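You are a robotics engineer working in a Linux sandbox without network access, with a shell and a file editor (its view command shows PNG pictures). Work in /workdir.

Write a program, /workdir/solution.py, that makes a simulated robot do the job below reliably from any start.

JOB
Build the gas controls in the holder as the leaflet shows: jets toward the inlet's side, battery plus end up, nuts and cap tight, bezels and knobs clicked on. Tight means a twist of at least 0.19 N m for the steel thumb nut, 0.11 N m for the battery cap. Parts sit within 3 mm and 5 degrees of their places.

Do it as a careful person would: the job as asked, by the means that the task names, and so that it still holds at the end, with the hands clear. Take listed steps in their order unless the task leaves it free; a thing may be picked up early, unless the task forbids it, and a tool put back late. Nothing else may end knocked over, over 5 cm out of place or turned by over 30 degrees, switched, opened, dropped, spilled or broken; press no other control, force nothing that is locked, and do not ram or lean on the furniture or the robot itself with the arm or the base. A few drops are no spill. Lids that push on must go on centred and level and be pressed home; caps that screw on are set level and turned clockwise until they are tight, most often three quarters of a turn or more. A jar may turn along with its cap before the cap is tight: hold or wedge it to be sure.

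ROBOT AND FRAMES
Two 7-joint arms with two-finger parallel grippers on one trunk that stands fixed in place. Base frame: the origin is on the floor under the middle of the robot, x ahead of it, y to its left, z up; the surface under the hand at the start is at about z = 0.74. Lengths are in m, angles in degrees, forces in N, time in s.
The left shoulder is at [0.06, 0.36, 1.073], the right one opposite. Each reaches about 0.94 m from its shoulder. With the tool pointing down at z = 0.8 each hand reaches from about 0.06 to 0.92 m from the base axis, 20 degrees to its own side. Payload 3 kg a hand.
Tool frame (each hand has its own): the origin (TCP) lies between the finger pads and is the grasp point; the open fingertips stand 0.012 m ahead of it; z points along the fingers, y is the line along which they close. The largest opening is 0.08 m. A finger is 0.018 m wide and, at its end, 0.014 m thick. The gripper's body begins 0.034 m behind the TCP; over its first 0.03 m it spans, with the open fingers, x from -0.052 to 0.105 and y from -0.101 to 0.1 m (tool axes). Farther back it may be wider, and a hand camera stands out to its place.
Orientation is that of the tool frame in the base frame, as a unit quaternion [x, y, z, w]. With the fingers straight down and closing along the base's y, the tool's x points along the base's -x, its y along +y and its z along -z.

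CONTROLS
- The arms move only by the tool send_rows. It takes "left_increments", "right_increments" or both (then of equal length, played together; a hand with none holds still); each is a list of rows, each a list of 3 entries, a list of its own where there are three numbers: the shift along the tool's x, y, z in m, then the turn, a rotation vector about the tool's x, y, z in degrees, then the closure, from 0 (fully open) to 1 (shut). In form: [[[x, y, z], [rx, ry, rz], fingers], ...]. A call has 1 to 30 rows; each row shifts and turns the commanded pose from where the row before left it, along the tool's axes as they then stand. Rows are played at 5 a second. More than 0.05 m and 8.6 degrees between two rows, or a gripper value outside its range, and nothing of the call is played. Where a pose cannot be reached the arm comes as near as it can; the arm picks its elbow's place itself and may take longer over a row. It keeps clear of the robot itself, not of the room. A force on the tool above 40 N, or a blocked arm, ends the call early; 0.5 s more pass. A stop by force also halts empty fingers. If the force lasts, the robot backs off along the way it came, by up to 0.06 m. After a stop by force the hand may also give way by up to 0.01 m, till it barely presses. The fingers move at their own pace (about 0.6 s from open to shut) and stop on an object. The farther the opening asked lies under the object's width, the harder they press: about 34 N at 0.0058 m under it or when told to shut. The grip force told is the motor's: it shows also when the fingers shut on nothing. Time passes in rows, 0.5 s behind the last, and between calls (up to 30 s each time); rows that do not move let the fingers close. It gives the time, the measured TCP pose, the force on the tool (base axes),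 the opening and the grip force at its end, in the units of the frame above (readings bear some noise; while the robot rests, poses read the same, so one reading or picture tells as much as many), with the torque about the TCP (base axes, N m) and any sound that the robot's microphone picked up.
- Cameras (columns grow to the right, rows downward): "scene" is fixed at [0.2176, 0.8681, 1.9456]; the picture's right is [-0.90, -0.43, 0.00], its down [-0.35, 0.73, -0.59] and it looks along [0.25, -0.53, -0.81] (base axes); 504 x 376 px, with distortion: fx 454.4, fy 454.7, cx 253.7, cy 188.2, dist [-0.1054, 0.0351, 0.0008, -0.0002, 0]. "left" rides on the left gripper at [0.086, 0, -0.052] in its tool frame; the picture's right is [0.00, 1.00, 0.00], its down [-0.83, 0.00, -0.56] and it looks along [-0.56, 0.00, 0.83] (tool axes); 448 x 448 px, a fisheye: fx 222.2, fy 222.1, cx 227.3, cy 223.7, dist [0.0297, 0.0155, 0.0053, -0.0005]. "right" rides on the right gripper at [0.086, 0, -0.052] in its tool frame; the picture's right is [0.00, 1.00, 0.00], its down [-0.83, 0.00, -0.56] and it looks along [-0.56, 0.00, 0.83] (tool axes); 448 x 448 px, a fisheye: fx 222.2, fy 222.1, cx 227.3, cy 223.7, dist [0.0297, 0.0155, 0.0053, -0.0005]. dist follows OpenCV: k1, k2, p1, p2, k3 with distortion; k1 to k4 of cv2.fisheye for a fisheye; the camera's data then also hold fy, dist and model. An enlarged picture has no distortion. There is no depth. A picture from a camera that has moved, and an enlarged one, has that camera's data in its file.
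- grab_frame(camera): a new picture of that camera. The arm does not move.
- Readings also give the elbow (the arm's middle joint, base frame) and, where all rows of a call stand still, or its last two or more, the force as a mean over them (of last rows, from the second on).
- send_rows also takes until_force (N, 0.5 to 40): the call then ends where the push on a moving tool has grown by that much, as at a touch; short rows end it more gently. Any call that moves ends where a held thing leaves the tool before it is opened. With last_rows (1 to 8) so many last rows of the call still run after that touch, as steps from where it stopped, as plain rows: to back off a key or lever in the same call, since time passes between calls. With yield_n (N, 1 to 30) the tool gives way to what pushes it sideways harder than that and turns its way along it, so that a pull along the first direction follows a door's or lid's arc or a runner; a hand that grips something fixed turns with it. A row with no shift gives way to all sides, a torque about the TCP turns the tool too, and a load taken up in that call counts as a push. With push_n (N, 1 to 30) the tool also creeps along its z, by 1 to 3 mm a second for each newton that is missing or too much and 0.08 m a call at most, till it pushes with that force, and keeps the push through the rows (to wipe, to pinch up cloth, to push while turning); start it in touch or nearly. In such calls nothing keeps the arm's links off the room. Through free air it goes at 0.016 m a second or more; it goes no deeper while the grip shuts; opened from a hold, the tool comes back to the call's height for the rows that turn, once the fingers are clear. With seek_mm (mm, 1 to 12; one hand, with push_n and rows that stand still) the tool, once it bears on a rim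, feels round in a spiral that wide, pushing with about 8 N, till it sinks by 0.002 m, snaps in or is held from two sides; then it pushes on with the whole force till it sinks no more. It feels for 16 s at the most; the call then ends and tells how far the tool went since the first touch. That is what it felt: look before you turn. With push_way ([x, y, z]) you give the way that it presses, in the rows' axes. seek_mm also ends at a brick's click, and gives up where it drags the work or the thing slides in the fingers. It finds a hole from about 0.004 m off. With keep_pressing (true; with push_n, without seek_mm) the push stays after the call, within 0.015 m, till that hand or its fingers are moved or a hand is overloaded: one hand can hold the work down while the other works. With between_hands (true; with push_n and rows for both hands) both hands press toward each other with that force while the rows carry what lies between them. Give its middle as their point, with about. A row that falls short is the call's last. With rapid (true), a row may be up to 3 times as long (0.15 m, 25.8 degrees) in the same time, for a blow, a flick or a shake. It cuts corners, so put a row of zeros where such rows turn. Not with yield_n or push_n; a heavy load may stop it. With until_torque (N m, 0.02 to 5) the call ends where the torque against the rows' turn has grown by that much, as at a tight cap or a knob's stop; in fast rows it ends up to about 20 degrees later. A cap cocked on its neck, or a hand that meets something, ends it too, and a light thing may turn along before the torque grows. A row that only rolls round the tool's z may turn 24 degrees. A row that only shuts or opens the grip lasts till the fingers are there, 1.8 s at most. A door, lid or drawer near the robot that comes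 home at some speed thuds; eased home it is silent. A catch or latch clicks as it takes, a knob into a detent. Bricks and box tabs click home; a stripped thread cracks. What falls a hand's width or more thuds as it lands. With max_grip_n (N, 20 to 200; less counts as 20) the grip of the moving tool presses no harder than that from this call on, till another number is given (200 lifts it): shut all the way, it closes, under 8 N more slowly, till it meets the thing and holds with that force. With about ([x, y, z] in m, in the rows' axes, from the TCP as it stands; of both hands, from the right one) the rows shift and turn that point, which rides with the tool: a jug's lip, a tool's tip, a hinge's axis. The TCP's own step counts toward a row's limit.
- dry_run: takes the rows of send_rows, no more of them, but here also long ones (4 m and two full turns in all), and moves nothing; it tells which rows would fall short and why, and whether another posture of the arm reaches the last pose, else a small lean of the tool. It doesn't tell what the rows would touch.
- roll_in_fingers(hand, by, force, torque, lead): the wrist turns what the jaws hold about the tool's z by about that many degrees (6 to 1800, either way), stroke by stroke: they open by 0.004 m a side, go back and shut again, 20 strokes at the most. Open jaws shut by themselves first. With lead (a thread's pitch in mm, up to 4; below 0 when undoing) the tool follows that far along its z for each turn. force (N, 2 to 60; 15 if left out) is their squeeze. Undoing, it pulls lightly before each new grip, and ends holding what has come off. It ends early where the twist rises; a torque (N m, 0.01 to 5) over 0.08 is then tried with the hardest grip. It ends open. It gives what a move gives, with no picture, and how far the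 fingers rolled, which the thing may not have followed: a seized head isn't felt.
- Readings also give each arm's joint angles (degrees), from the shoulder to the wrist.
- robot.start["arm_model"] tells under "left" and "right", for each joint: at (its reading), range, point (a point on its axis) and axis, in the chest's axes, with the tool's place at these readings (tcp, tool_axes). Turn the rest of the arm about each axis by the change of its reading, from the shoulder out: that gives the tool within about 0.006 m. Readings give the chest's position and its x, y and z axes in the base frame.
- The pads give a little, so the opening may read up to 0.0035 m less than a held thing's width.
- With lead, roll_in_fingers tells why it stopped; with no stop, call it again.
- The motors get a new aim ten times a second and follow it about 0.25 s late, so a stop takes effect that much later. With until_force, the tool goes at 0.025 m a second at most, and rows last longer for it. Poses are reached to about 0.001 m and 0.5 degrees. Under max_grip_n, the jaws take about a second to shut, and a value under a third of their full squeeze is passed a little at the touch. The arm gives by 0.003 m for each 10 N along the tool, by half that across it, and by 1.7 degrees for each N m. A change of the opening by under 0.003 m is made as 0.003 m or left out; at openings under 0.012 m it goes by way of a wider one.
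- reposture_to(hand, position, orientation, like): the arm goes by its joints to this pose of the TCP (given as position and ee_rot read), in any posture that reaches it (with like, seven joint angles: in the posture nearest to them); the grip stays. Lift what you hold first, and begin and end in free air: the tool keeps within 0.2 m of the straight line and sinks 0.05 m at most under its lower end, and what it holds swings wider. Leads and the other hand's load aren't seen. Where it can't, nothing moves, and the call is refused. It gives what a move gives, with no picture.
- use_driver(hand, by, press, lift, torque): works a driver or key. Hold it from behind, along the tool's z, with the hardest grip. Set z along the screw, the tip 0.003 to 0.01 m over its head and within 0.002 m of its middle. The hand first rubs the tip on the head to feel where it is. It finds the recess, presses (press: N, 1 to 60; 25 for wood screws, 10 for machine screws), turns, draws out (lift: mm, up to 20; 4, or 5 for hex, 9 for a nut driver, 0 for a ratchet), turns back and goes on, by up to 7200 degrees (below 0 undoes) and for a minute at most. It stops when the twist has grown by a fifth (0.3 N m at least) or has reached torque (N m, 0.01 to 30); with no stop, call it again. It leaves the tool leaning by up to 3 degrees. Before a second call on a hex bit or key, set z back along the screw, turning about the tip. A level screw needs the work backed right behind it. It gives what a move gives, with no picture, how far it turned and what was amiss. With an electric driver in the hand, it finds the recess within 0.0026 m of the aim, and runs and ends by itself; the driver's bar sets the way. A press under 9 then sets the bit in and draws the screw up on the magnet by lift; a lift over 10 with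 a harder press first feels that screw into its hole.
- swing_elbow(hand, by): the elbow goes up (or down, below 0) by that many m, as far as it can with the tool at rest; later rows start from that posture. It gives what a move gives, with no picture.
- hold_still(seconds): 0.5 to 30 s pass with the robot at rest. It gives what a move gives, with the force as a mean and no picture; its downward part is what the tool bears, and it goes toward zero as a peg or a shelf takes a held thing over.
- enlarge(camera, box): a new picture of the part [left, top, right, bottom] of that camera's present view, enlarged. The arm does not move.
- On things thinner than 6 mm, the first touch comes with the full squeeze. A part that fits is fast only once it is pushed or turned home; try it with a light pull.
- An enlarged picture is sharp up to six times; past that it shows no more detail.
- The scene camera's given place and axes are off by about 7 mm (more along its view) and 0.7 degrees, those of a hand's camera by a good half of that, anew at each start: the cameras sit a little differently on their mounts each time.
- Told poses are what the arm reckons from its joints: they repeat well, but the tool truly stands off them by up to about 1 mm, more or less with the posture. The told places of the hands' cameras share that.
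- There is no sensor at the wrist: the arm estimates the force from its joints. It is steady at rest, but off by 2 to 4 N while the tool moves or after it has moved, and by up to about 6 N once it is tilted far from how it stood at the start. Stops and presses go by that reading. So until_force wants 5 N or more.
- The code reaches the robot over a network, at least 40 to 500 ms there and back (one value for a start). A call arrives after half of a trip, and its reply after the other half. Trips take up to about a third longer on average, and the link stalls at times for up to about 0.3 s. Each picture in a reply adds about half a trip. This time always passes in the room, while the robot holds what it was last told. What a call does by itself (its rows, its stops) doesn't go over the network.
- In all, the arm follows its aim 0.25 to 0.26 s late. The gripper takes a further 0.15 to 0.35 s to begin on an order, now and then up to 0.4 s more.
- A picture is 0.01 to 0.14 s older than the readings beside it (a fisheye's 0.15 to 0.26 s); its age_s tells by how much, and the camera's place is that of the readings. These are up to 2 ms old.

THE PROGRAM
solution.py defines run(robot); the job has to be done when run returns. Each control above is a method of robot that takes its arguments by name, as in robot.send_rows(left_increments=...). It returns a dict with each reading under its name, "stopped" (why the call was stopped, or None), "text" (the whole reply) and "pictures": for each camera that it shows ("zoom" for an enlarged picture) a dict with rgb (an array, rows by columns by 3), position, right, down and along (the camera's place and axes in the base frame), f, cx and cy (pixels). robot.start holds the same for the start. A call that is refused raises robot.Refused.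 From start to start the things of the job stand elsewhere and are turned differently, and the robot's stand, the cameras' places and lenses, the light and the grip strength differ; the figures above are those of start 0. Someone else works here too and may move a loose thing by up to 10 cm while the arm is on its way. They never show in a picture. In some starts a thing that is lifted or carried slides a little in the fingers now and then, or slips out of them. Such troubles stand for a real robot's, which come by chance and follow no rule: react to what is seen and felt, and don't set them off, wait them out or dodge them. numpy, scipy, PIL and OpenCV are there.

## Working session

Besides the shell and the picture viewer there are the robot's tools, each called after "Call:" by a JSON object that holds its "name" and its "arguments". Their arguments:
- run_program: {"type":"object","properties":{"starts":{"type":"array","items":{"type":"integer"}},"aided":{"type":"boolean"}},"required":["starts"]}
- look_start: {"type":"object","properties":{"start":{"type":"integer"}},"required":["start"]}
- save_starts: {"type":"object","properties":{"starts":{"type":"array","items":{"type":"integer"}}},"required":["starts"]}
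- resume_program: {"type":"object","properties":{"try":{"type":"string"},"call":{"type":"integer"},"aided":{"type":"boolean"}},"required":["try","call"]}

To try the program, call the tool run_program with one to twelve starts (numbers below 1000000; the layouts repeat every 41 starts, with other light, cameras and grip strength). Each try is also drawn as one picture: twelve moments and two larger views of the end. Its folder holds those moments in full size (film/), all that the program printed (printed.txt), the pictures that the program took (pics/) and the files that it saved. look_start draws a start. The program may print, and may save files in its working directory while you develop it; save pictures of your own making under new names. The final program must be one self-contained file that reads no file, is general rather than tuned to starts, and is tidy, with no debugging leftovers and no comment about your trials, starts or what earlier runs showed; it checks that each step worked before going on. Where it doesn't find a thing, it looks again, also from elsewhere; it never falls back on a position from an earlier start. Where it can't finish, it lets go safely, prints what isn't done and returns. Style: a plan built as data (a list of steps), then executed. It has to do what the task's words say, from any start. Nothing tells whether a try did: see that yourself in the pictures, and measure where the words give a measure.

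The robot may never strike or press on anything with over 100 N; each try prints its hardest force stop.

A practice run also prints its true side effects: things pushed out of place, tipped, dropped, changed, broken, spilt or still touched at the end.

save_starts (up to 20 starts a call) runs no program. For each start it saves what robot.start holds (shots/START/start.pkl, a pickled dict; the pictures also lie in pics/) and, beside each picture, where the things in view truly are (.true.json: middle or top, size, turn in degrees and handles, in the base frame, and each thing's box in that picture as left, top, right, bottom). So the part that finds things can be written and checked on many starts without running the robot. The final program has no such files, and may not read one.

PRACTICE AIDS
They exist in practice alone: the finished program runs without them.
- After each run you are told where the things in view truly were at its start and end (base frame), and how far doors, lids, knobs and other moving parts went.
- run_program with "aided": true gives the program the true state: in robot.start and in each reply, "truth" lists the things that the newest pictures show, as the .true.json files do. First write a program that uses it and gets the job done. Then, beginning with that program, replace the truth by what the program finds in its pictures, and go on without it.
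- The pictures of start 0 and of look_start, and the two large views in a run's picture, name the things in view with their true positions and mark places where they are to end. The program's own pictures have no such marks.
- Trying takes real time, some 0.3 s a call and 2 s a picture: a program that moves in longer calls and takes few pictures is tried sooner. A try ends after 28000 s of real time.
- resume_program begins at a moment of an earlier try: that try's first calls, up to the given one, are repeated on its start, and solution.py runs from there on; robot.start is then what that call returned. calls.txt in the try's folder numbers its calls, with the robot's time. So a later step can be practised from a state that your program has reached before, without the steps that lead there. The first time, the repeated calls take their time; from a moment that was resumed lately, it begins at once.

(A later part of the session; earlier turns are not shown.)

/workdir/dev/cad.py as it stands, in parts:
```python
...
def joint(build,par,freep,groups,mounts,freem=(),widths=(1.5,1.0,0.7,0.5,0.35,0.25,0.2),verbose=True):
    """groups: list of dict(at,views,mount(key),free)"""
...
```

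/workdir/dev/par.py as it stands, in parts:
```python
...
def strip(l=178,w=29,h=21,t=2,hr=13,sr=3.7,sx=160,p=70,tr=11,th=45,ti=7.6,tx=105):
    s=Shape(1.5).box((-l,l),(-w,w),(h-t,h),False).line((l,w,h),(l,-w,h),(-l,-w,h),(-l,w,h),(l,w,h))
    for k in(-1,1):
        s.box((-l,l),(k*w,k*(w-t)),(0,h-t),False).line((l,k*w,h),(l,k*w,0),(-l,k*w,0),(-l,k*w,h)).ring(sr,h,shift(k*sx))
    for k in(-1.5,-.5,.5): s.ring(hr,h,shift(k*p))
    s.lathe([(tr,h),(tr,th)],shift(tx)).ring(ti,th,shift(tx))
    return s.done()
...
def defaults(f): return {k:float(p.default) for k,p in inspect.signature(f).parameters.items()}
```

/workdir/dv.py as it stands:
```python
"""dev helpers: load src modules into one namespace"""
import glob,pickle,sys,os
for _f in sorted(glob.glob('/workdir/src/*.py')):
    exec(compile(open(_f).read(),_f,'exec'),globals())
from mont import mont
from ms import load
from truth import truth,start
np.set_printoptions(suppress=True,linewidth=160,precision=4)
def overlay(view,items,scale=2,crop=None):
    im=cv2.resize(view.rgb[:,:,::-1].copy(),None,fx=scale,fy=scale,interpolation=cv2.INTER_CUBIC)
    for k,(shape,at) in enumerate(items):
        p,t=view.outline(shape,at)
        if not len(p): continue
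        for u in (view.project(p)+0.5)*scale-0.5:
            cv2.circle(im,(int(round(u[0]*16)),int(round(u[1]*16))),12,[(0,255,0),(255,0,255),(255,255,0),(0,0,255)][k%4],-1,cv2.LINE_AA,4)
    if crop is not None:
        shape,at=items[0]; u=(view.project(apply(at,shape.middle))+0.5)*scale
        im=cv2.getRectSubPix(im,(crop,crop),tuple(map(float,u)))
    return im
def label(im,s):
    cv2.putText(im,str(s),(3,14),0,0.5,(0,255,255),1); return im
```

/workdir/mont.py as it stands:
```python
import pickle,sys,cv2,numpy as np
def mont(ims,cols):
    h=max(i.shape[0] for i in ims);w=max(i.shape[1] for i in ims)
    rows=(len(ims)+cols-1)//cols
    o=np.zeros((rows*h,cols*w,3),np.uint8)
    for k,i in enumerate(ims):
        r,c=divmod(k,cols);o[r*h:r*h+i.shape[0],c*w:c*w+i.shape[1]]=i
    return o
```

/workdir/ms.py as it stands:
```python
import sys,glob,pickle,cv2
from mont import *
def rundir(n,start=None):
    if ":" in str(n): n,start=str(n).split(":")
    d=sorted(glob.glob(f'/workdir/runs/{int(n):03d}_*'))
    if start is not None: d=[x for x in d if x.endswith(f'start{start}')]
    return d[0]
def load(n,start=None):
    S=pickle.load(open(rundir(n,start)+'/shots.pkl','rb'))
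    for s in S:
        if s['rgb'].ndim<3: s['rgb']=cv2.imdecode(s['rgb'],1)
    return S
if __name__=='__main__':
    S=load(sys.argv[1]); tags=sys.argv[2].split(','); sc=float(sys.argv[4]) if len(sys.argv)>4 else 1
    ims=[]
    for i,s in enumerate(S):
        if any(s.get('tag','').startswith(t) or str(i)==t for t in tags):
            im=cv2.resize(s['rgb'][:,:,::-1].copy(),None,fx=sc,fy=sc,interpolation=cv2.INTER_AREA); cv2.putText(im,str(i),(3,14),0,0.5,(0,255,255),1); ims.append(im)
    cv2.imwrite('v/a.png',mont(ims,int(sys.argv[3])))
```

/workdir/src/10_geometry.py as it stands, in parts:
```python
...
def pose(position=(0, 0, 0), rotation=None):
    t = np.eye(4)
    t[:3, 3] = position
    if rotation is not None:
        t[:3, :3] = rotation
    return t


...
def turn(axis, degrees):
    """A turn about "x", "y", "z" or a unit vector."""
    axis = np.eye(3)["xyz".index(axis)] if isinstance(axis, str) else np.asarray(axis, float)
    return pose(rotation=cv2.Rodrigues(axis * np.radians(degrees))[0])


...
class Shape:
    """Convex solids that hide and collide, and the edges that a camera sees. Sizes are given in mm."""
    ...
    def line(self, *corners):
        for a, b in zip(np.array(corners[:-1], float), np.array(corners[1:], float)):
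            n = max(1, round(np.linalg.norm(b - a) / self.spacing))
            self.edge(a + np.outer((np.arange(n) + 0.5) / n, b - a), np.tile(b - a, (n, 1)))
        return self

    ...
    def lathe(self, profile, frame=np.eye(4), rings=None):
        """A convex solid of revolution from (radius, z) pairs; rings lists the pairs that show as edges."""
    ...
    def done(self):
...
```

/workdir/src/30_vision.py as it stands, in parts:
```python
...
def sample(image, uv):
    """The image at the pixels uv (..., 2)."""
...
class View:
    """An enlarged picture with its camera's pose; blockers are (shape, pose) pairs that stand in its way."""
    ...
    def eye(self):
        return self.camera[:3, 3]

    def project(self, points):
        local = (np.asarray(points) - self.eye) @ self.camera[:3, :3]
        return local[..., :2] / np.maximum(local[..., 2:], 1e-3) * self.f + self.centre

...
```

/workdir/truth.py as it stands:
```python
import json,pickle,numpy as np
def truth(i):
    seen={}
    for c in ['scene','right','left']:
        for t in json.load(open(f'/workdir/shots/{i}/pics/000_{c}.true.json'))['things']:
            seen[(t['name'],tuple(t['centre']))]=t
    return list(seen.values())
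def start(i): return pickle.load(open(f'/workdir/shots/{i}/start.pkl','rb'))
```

View /workdir/v/a.png

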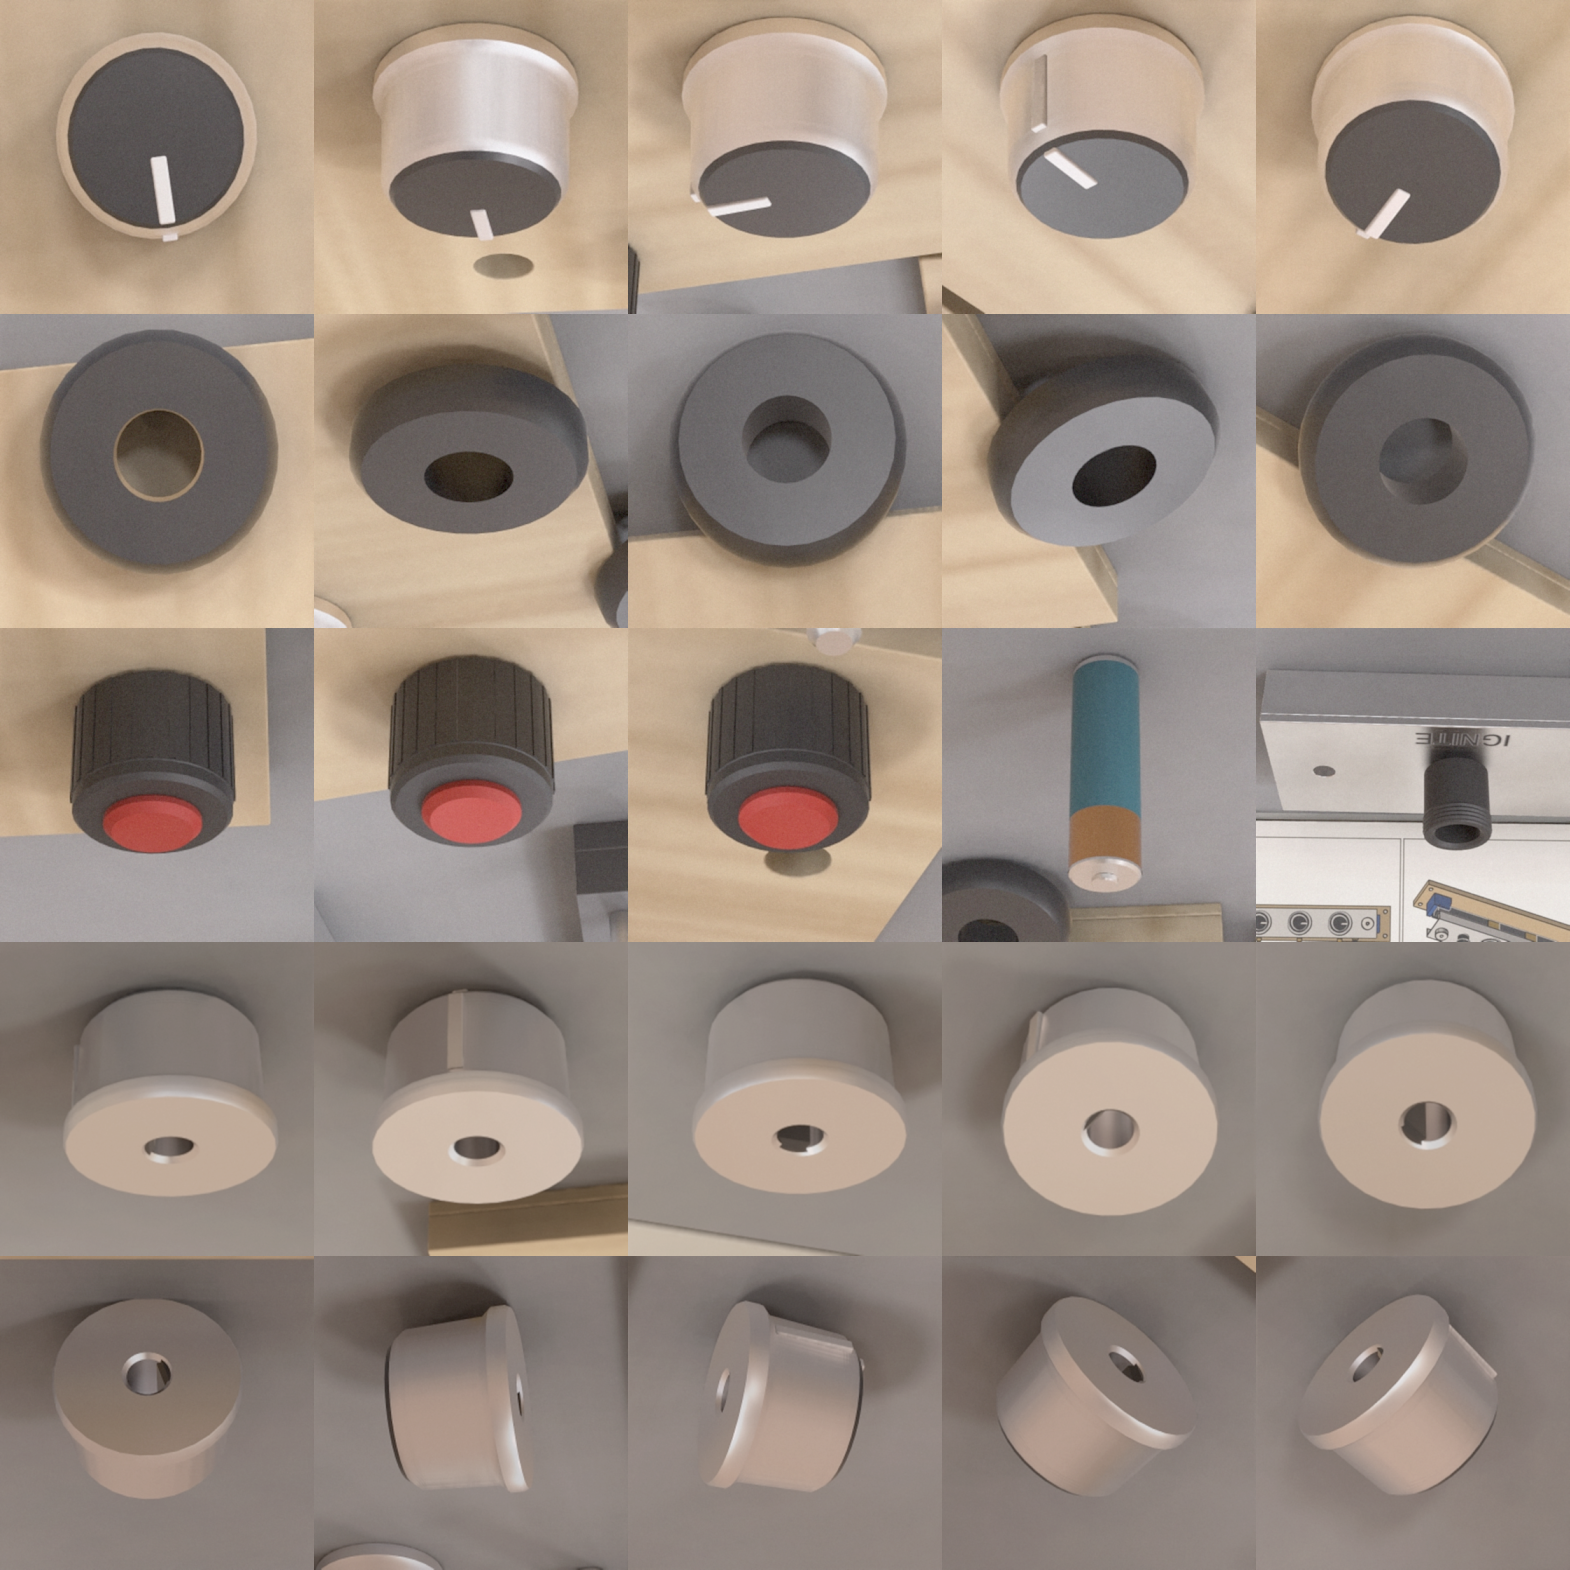

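```bash
cd /workdir && cat > dev/c4.py <<'EOF'
from dev.par import *
S8=load('8:0')
mounts=pickle.load(open('dev/mounts0.pkl','rb'))
def knob(r=19,z1=2.5,r2=17,z2=5,r3=16.4,z3=23.5,rb=14.6,zb=25,rt=13.6,h=26,p0=3,p1=14,pw=1.2,pz=26.8):
    s=Shape(1).lathe([(r,0),(r,z1),(r2,z2)],rings=(0,)).lathe([(r2,z2),(r3,z3),(rb,zb),(rt,h)],rings=(2,))
    return s.line((-p1,pw,pz),(-p0,pw,pz),(-p0,-pw,pz),(-p1,-pw,pz),(-p1,pw,pz)).done()
ims=[];rs=[]
for f,idx,m,at,fix in ((knob,range(23,28),'R',pose((0.695,-0.196,0.754))@turn('z',-172),()),
   (bezel,range(28,33),'R',pose((0.626,-0.277,0.754)),('rj','h','rs')),(cap,range(38,43),'R',pose((0.757,-0.137,0.754)),('ri',)),(battery,range(43,48),'R',pose((0.474,-0.168,0.74)),()),
   (nut,range(0,5),'L',pose((0.673,0.557,0.74)),('rj','h')),(spacer,range(5,10),'L',pose((0.748,0.559,0.74)),('rb','c'))):
    G=[dict(at=at,views=[View(S8[i]) for i in idx],mount=m,free=(0,1,2,5) if f is knob else (0,1,2))]; p=defaults(f); print(f.__name__)
    joint(f,p,[],G,mounts,verbose=False,widths=(3,2,1.5,1,.7,.5)); p=joint(f,p,[k for k in p if k not in fix],G,mounts,widths=(.7,.5,.35,.25,.2))
    ims+=[overlay(G[0]['views'][i],[(f(**p),G[0]['at'])],1) for i in (1,3)]
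cv2.imwrite('v/a.png',mont(ims,4))
G=[dict(at=pose((0.85,0.124,0.74))@turn('z',-91),views=[View(s) for s in S8[10:13]],mount='L',free=(0,1,5))]
p=defaults(strip); p.update(tx=115); p=joint(strip,p,['l','w','h','hr','sr','p'],G,mounts,widths=(3,2,1.5,1,.7,.5,.3,.2))
S7=load('7:0')
VV=[View(S8[48])]+[View(s) for s in S7 if s['hand']=='right' and s['tag'].startswith('tile 0.81 -0.13')]
G=[dict(at=G[0]['at'],views=VV,mount='R',free=(0,1))]; p=joint(strip,p,['tr','th','ti','tx'],G,mounts)
cv2.imwrite('v/b.png',mont([overlay(v,[(strip(**p),G[0]['at'])],1.5) for v in VV],3))
EOF
./py dev/c4.py
```

```text
knob
{'r': 20.2, 'z1': 2.5, 'r2': 18.28, 'z2': 5.02, 'r3': 17.46, 'z3': 21.36, 'rb': 15.93, 'zb': 24.27, 'rt': 14.01, 'h': 26.53, 'p0': 2.88, 'p1': 14.92, 'pw': 1.41, 'pz': 26.11} support 0.73 rms 0.079
  at [ 0.6949 -0.1967  0.7548] z [0. 0. 1.] head -171.74
bezel
{'r': 24.29, 'z0': 6.0, 'z1': 10.0, 'rt': 21.44, 'h': 14.0, 'ri': 8.91, 'rs': 12.7, 'rj': 9.0} support 0.55 rms 0.118
  at [ 0.6266 -0.2777  0.7538] z [0. 0. 1.] head 0.00
cap
{'r': 14.76, 'h': 22.12, 'rt': 13.8, 'ht': 23.27, 'rr': 8.99, 'hr': 24.68, 'ri': 11.0} support 0.63 rms 0.103
  at [ 0.7574 -0.1381  0.7538] z [0. 0. 1.] head 0.00
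battery
{'r': 7.1, 'h': 47.39, 'zc': 36.04, 'rn': 2.61, 'hn': 49.61, 'rt': 6.98} support 0.70 rms 0.090
  at [ 0.4744 -0.1684  0.741 ] z [0. 0. 1.] head 0.00
nut
{'r': 11.94, 'z0': 3.82, 'h': 15.0, 'rb': 7.64, 'ri': 3.3, 'rj': 3.8, 'rt': 11.61} support 0.62 rms 0.094
  at [0.6733 0.5574 0.7399] z [0. 0. 1.] head 0.00
spacer
{'r': 7.48, 'h': 35.58, 'ri': 4.48, 'rb': 3.4, 'c': 1.2} support 0.61 rms 0.116
  at [0.7482 0.5594 0.7403] z [0. 0. 1.] head 0.00
{'l': 177.97, 'w': 28.99, 'h': 20.59, 't': 2.0, 'hr': 12.94, 'sr': 3.82, 'sx': 160.0, 'p': 69.93, 'tr': 11.0, 'th': 45.0, 'ti': 7.6, 'tx': 115.0} support 0.72 rms 0.110
  at [0.8504 0.1242 0.74  ] z [0. 0. 1.] head -91.53
{'l': 177.97, 'w': 28.99, 'h': 20.59, 't': 2.0, 'hr': 12.94, 'sr': 3.82, 'sx': 160.0, 'p': 69.93, 'tr': 11.18, 'th': 43.97, 'ti': 7.41, 'tx': 113.87} support 0.54 rms 0.489
  at [0.8511 0.1234 0.74  ] z [0. 0. 1.] head -91.53
```

View /workdir/v/a.png

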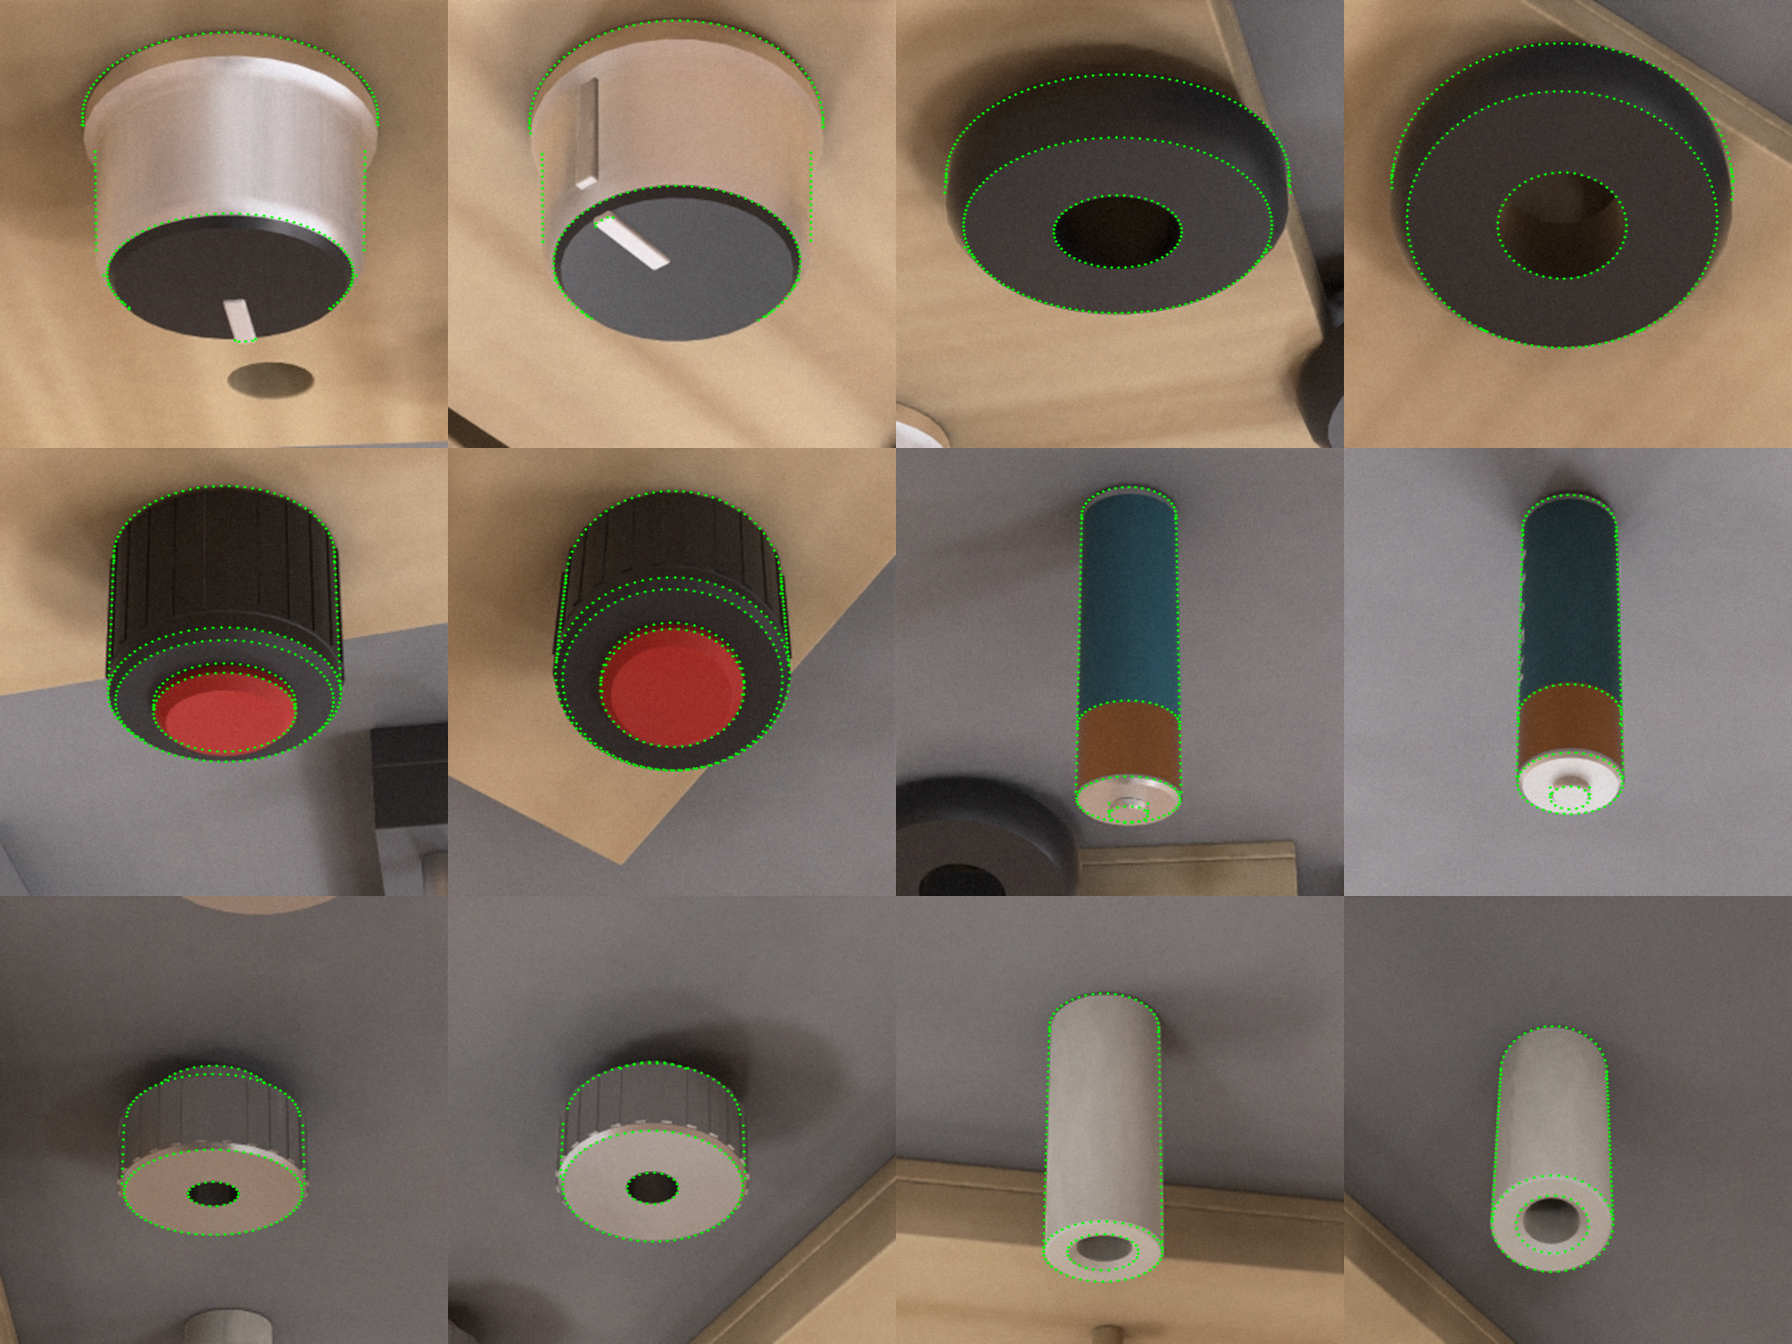

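View /workdir/v/b.png

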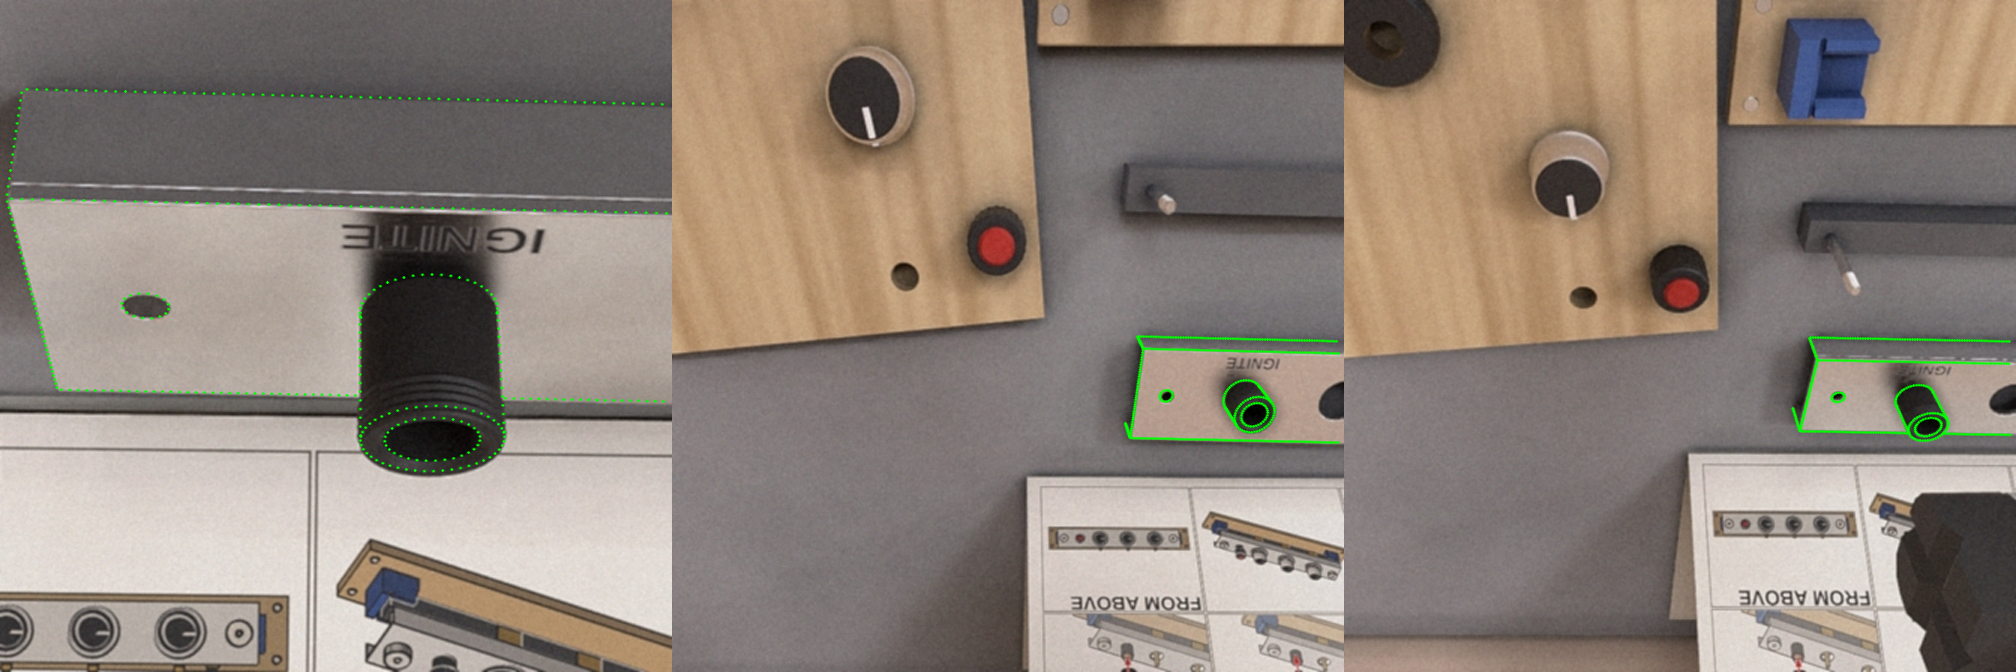

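```bash
cd /workdir && cat > dev/m1.py <<'EOF'
from dv import *
mounts=pickle.load(open('dev/mounts0.pkl','rb'))
out=[]
for run in ('7:0','7:5','7:11'):
    S=load(run)
    X,Y=np.meshgrid(np.arange(1.12,0.25,-0.001),np.arange(0.8,-0.7,-0.001),indexing='ij')
    P=np.stack([X,Y,0*X+0.754],-1); im=np.zeros(X.shape+(3,),np.uint8); best=np.full(X.shape,9.)
    for s in S:
        if s['tag'].startswith('tile') and s['tag'].endswith('0'):
            v=View(s,mounts['L' if s['hand']=='left' else 'R'] if run=='7:0' else np.eye(4))
            uv=v.project(P); ok=((uv>1)&(uv<446)).all(-1); d=np.linalg.norm(P-s['P'],axis=-1); ok&=d<best
            im[ok]=sample(v.rgb,uv[ok])[:,::-1]; best[ok]=d[ok]
    for x in np.arange(0.3,1.11,0.1):
        for y in np.arange(-0.6,0.71,0.1): cv2.circle(im,(int(round((0.8-y)*1000)),int(round((1.12-x)*1000))),2,(0,255,0),-1)
    out.append(im)
cv2.imwrite('v/a.png',out[0]); cv2.imwrite('v/b.png',cv2.resize(np.vstack(out[1:]),None,fx=0.8,fy=0.8,interpolation=cv2.INTER_AREA))
EOF
./py dev/m1.py
```

```text
Traceback (most recent call last):
  File "/workdir/dev/m1.py", line 5, in <module>
    S=load(run)
  File "/workdir/ms.py", line 9, in load
    S=pickle.load(open(rundir(n,start)+'/shots.pkl','rb'))
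                  ~~~~^^^^^^^^^^^^^^^^^^^^^^^^^^^^^^^^^^^
FileNotFoundError: [Errno 2] No such file or directory: '/workdir/runs/007_start11/shots.pkl'
```

View /workdir/v/a.png

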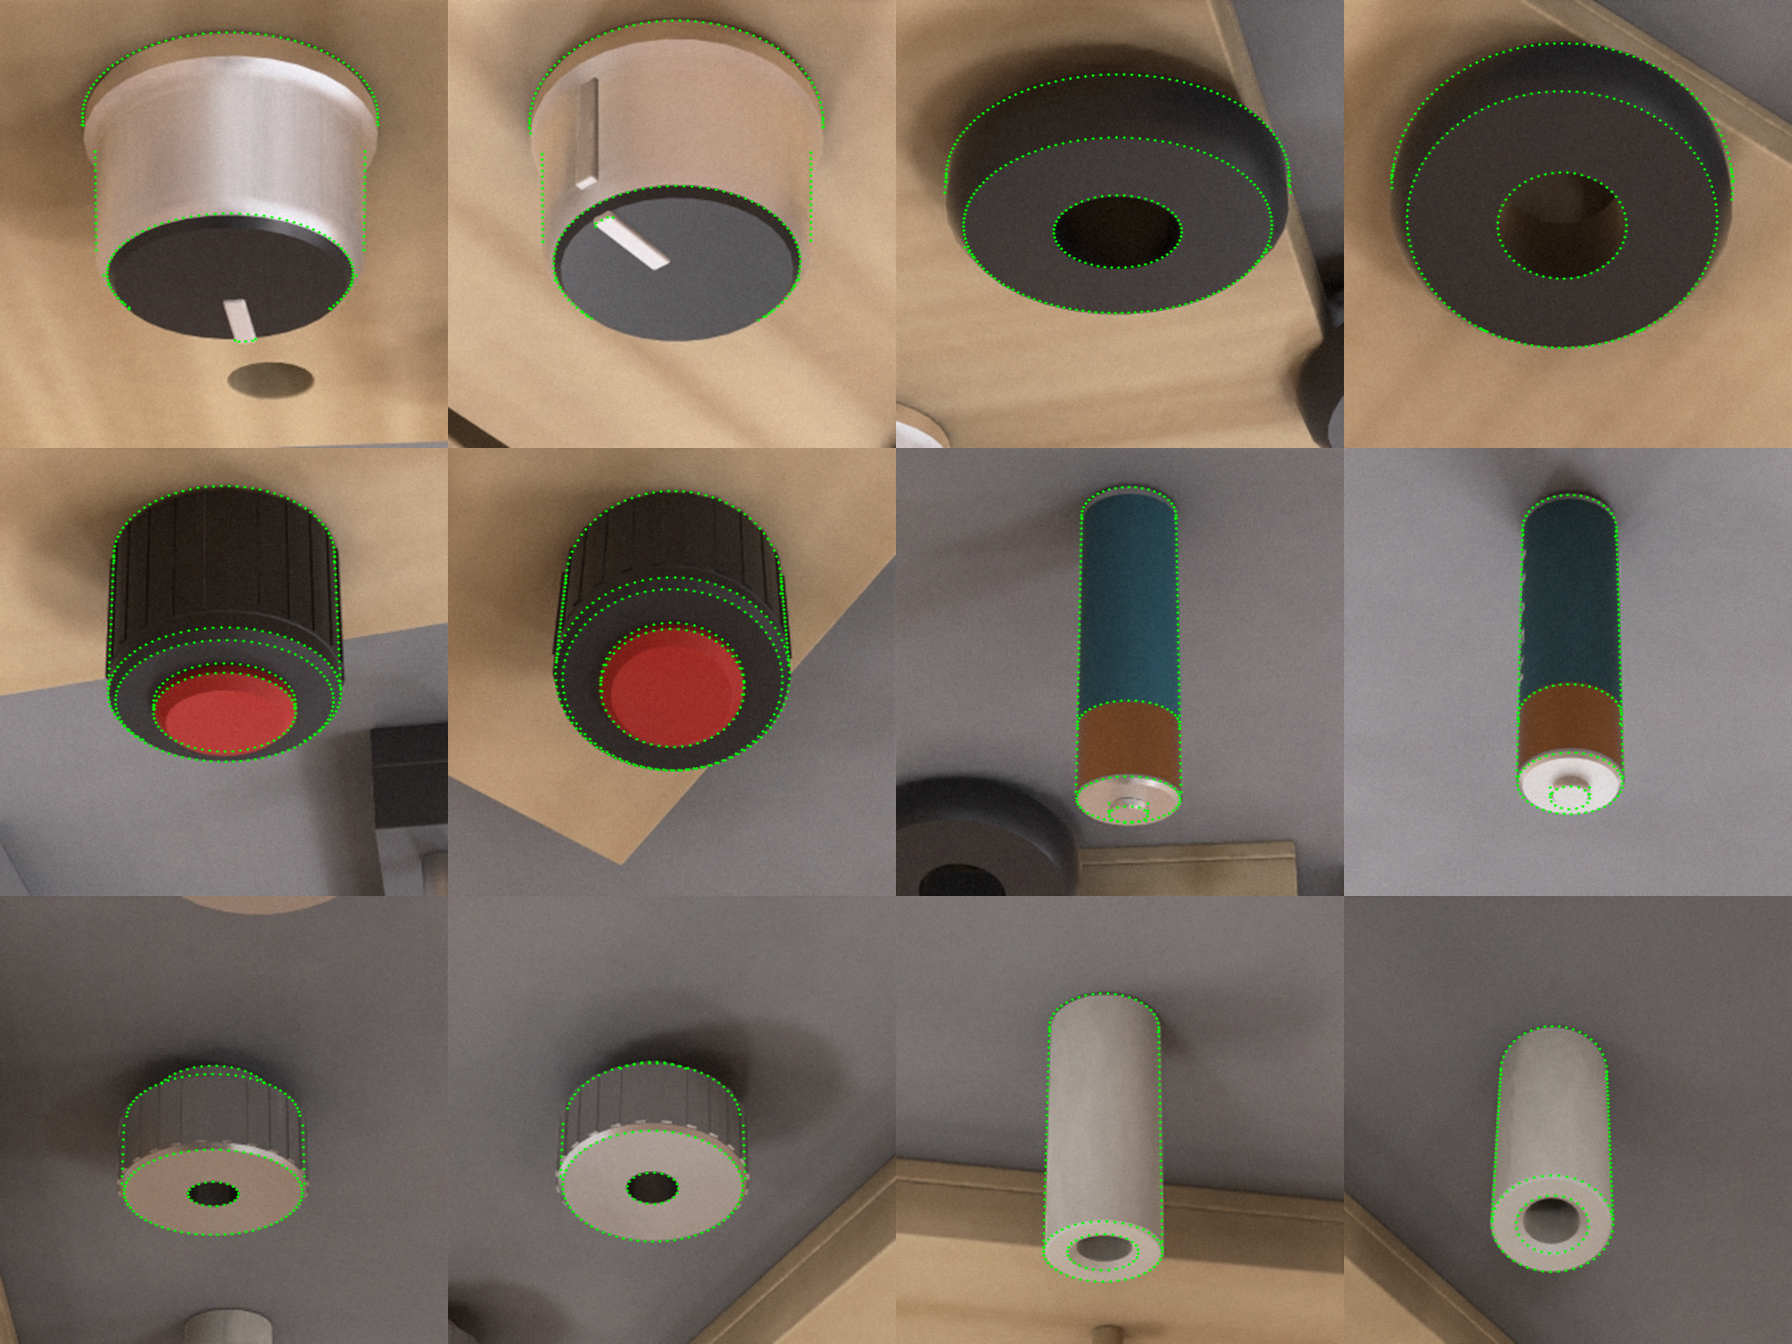

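View /workdir/v/b.png

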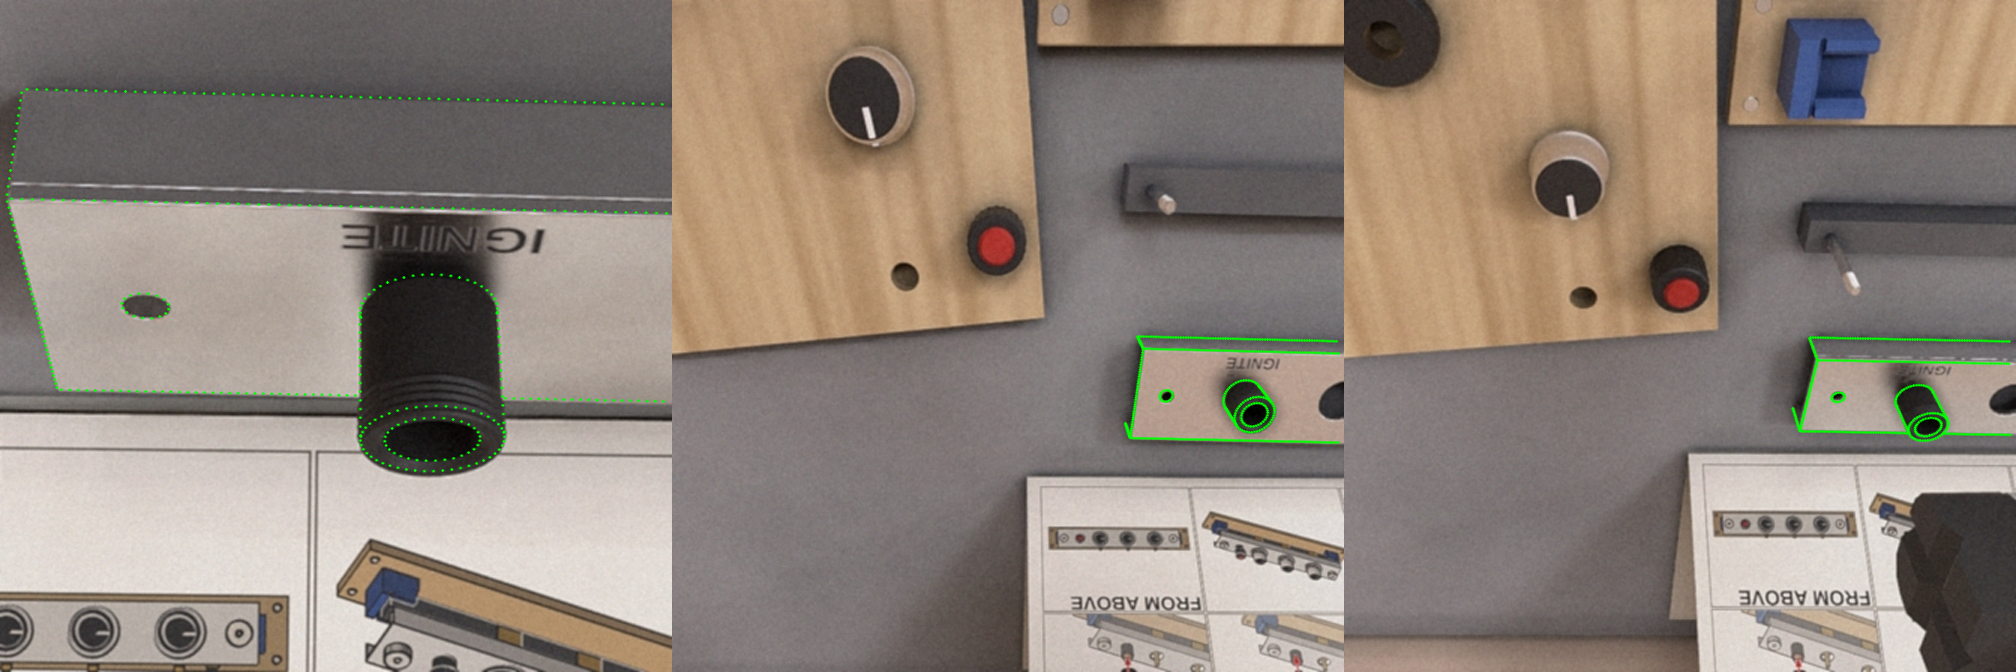

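```bash
cd /workdir && sed -i "s/('7:0','7:5','7:11')/('7:0','7:5')/; s/^cv2.imwrite.*/cv2.imwrite('v\/a.png',np.vstack(out))/" dev/m1.py && ./py dev/m1.py
```

```text
(no output)
```

View /workdir/v/a.png

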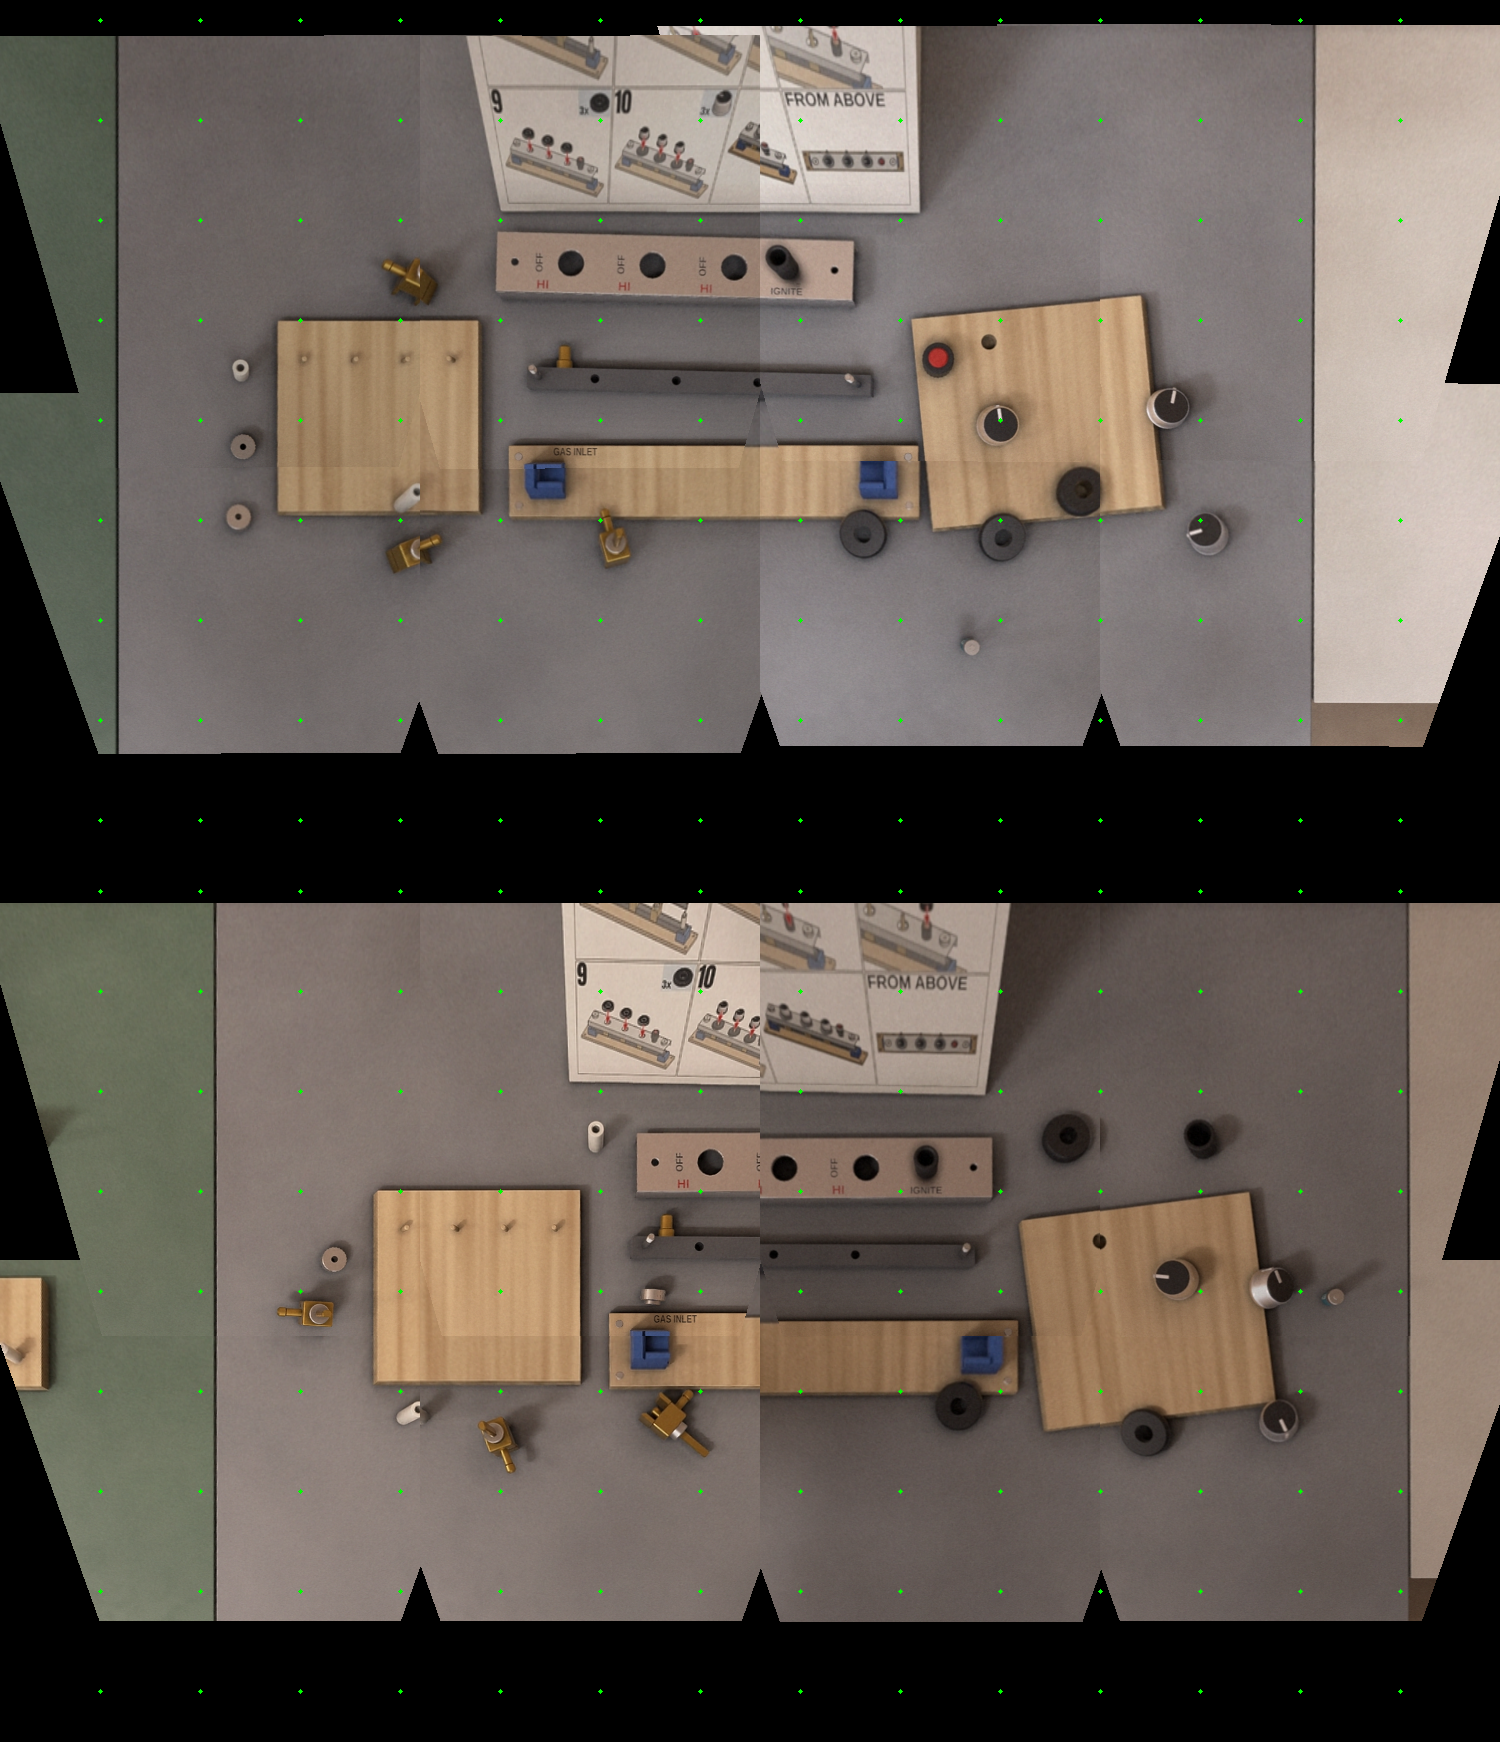

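```bash
cd /workdir && ./py -c "
from dv import *
S=load(5)
print([(i,s.get('tag')) for i,s in enumerate(S) if s.get('tag','').startswith(('finger','hand'))])
ims=[(255*(s['rgb'][:,:,::-1]/255.)**0.55).astype(np.uint8) for s in S if s.get('tag','').startswith(('finger','hand'))]
cv2.imwrite('v/a.png',mont(ims[:8],4))
"
```

```text
[(30, 'finger0'), (31, 'finger0'), (33, 'finger0.5'), (34, 'finger0.5'), (36, 'finger1'), (37, 'hand'), (38, 'hand'), (39, 'hand'), (40, 'hand')]
```

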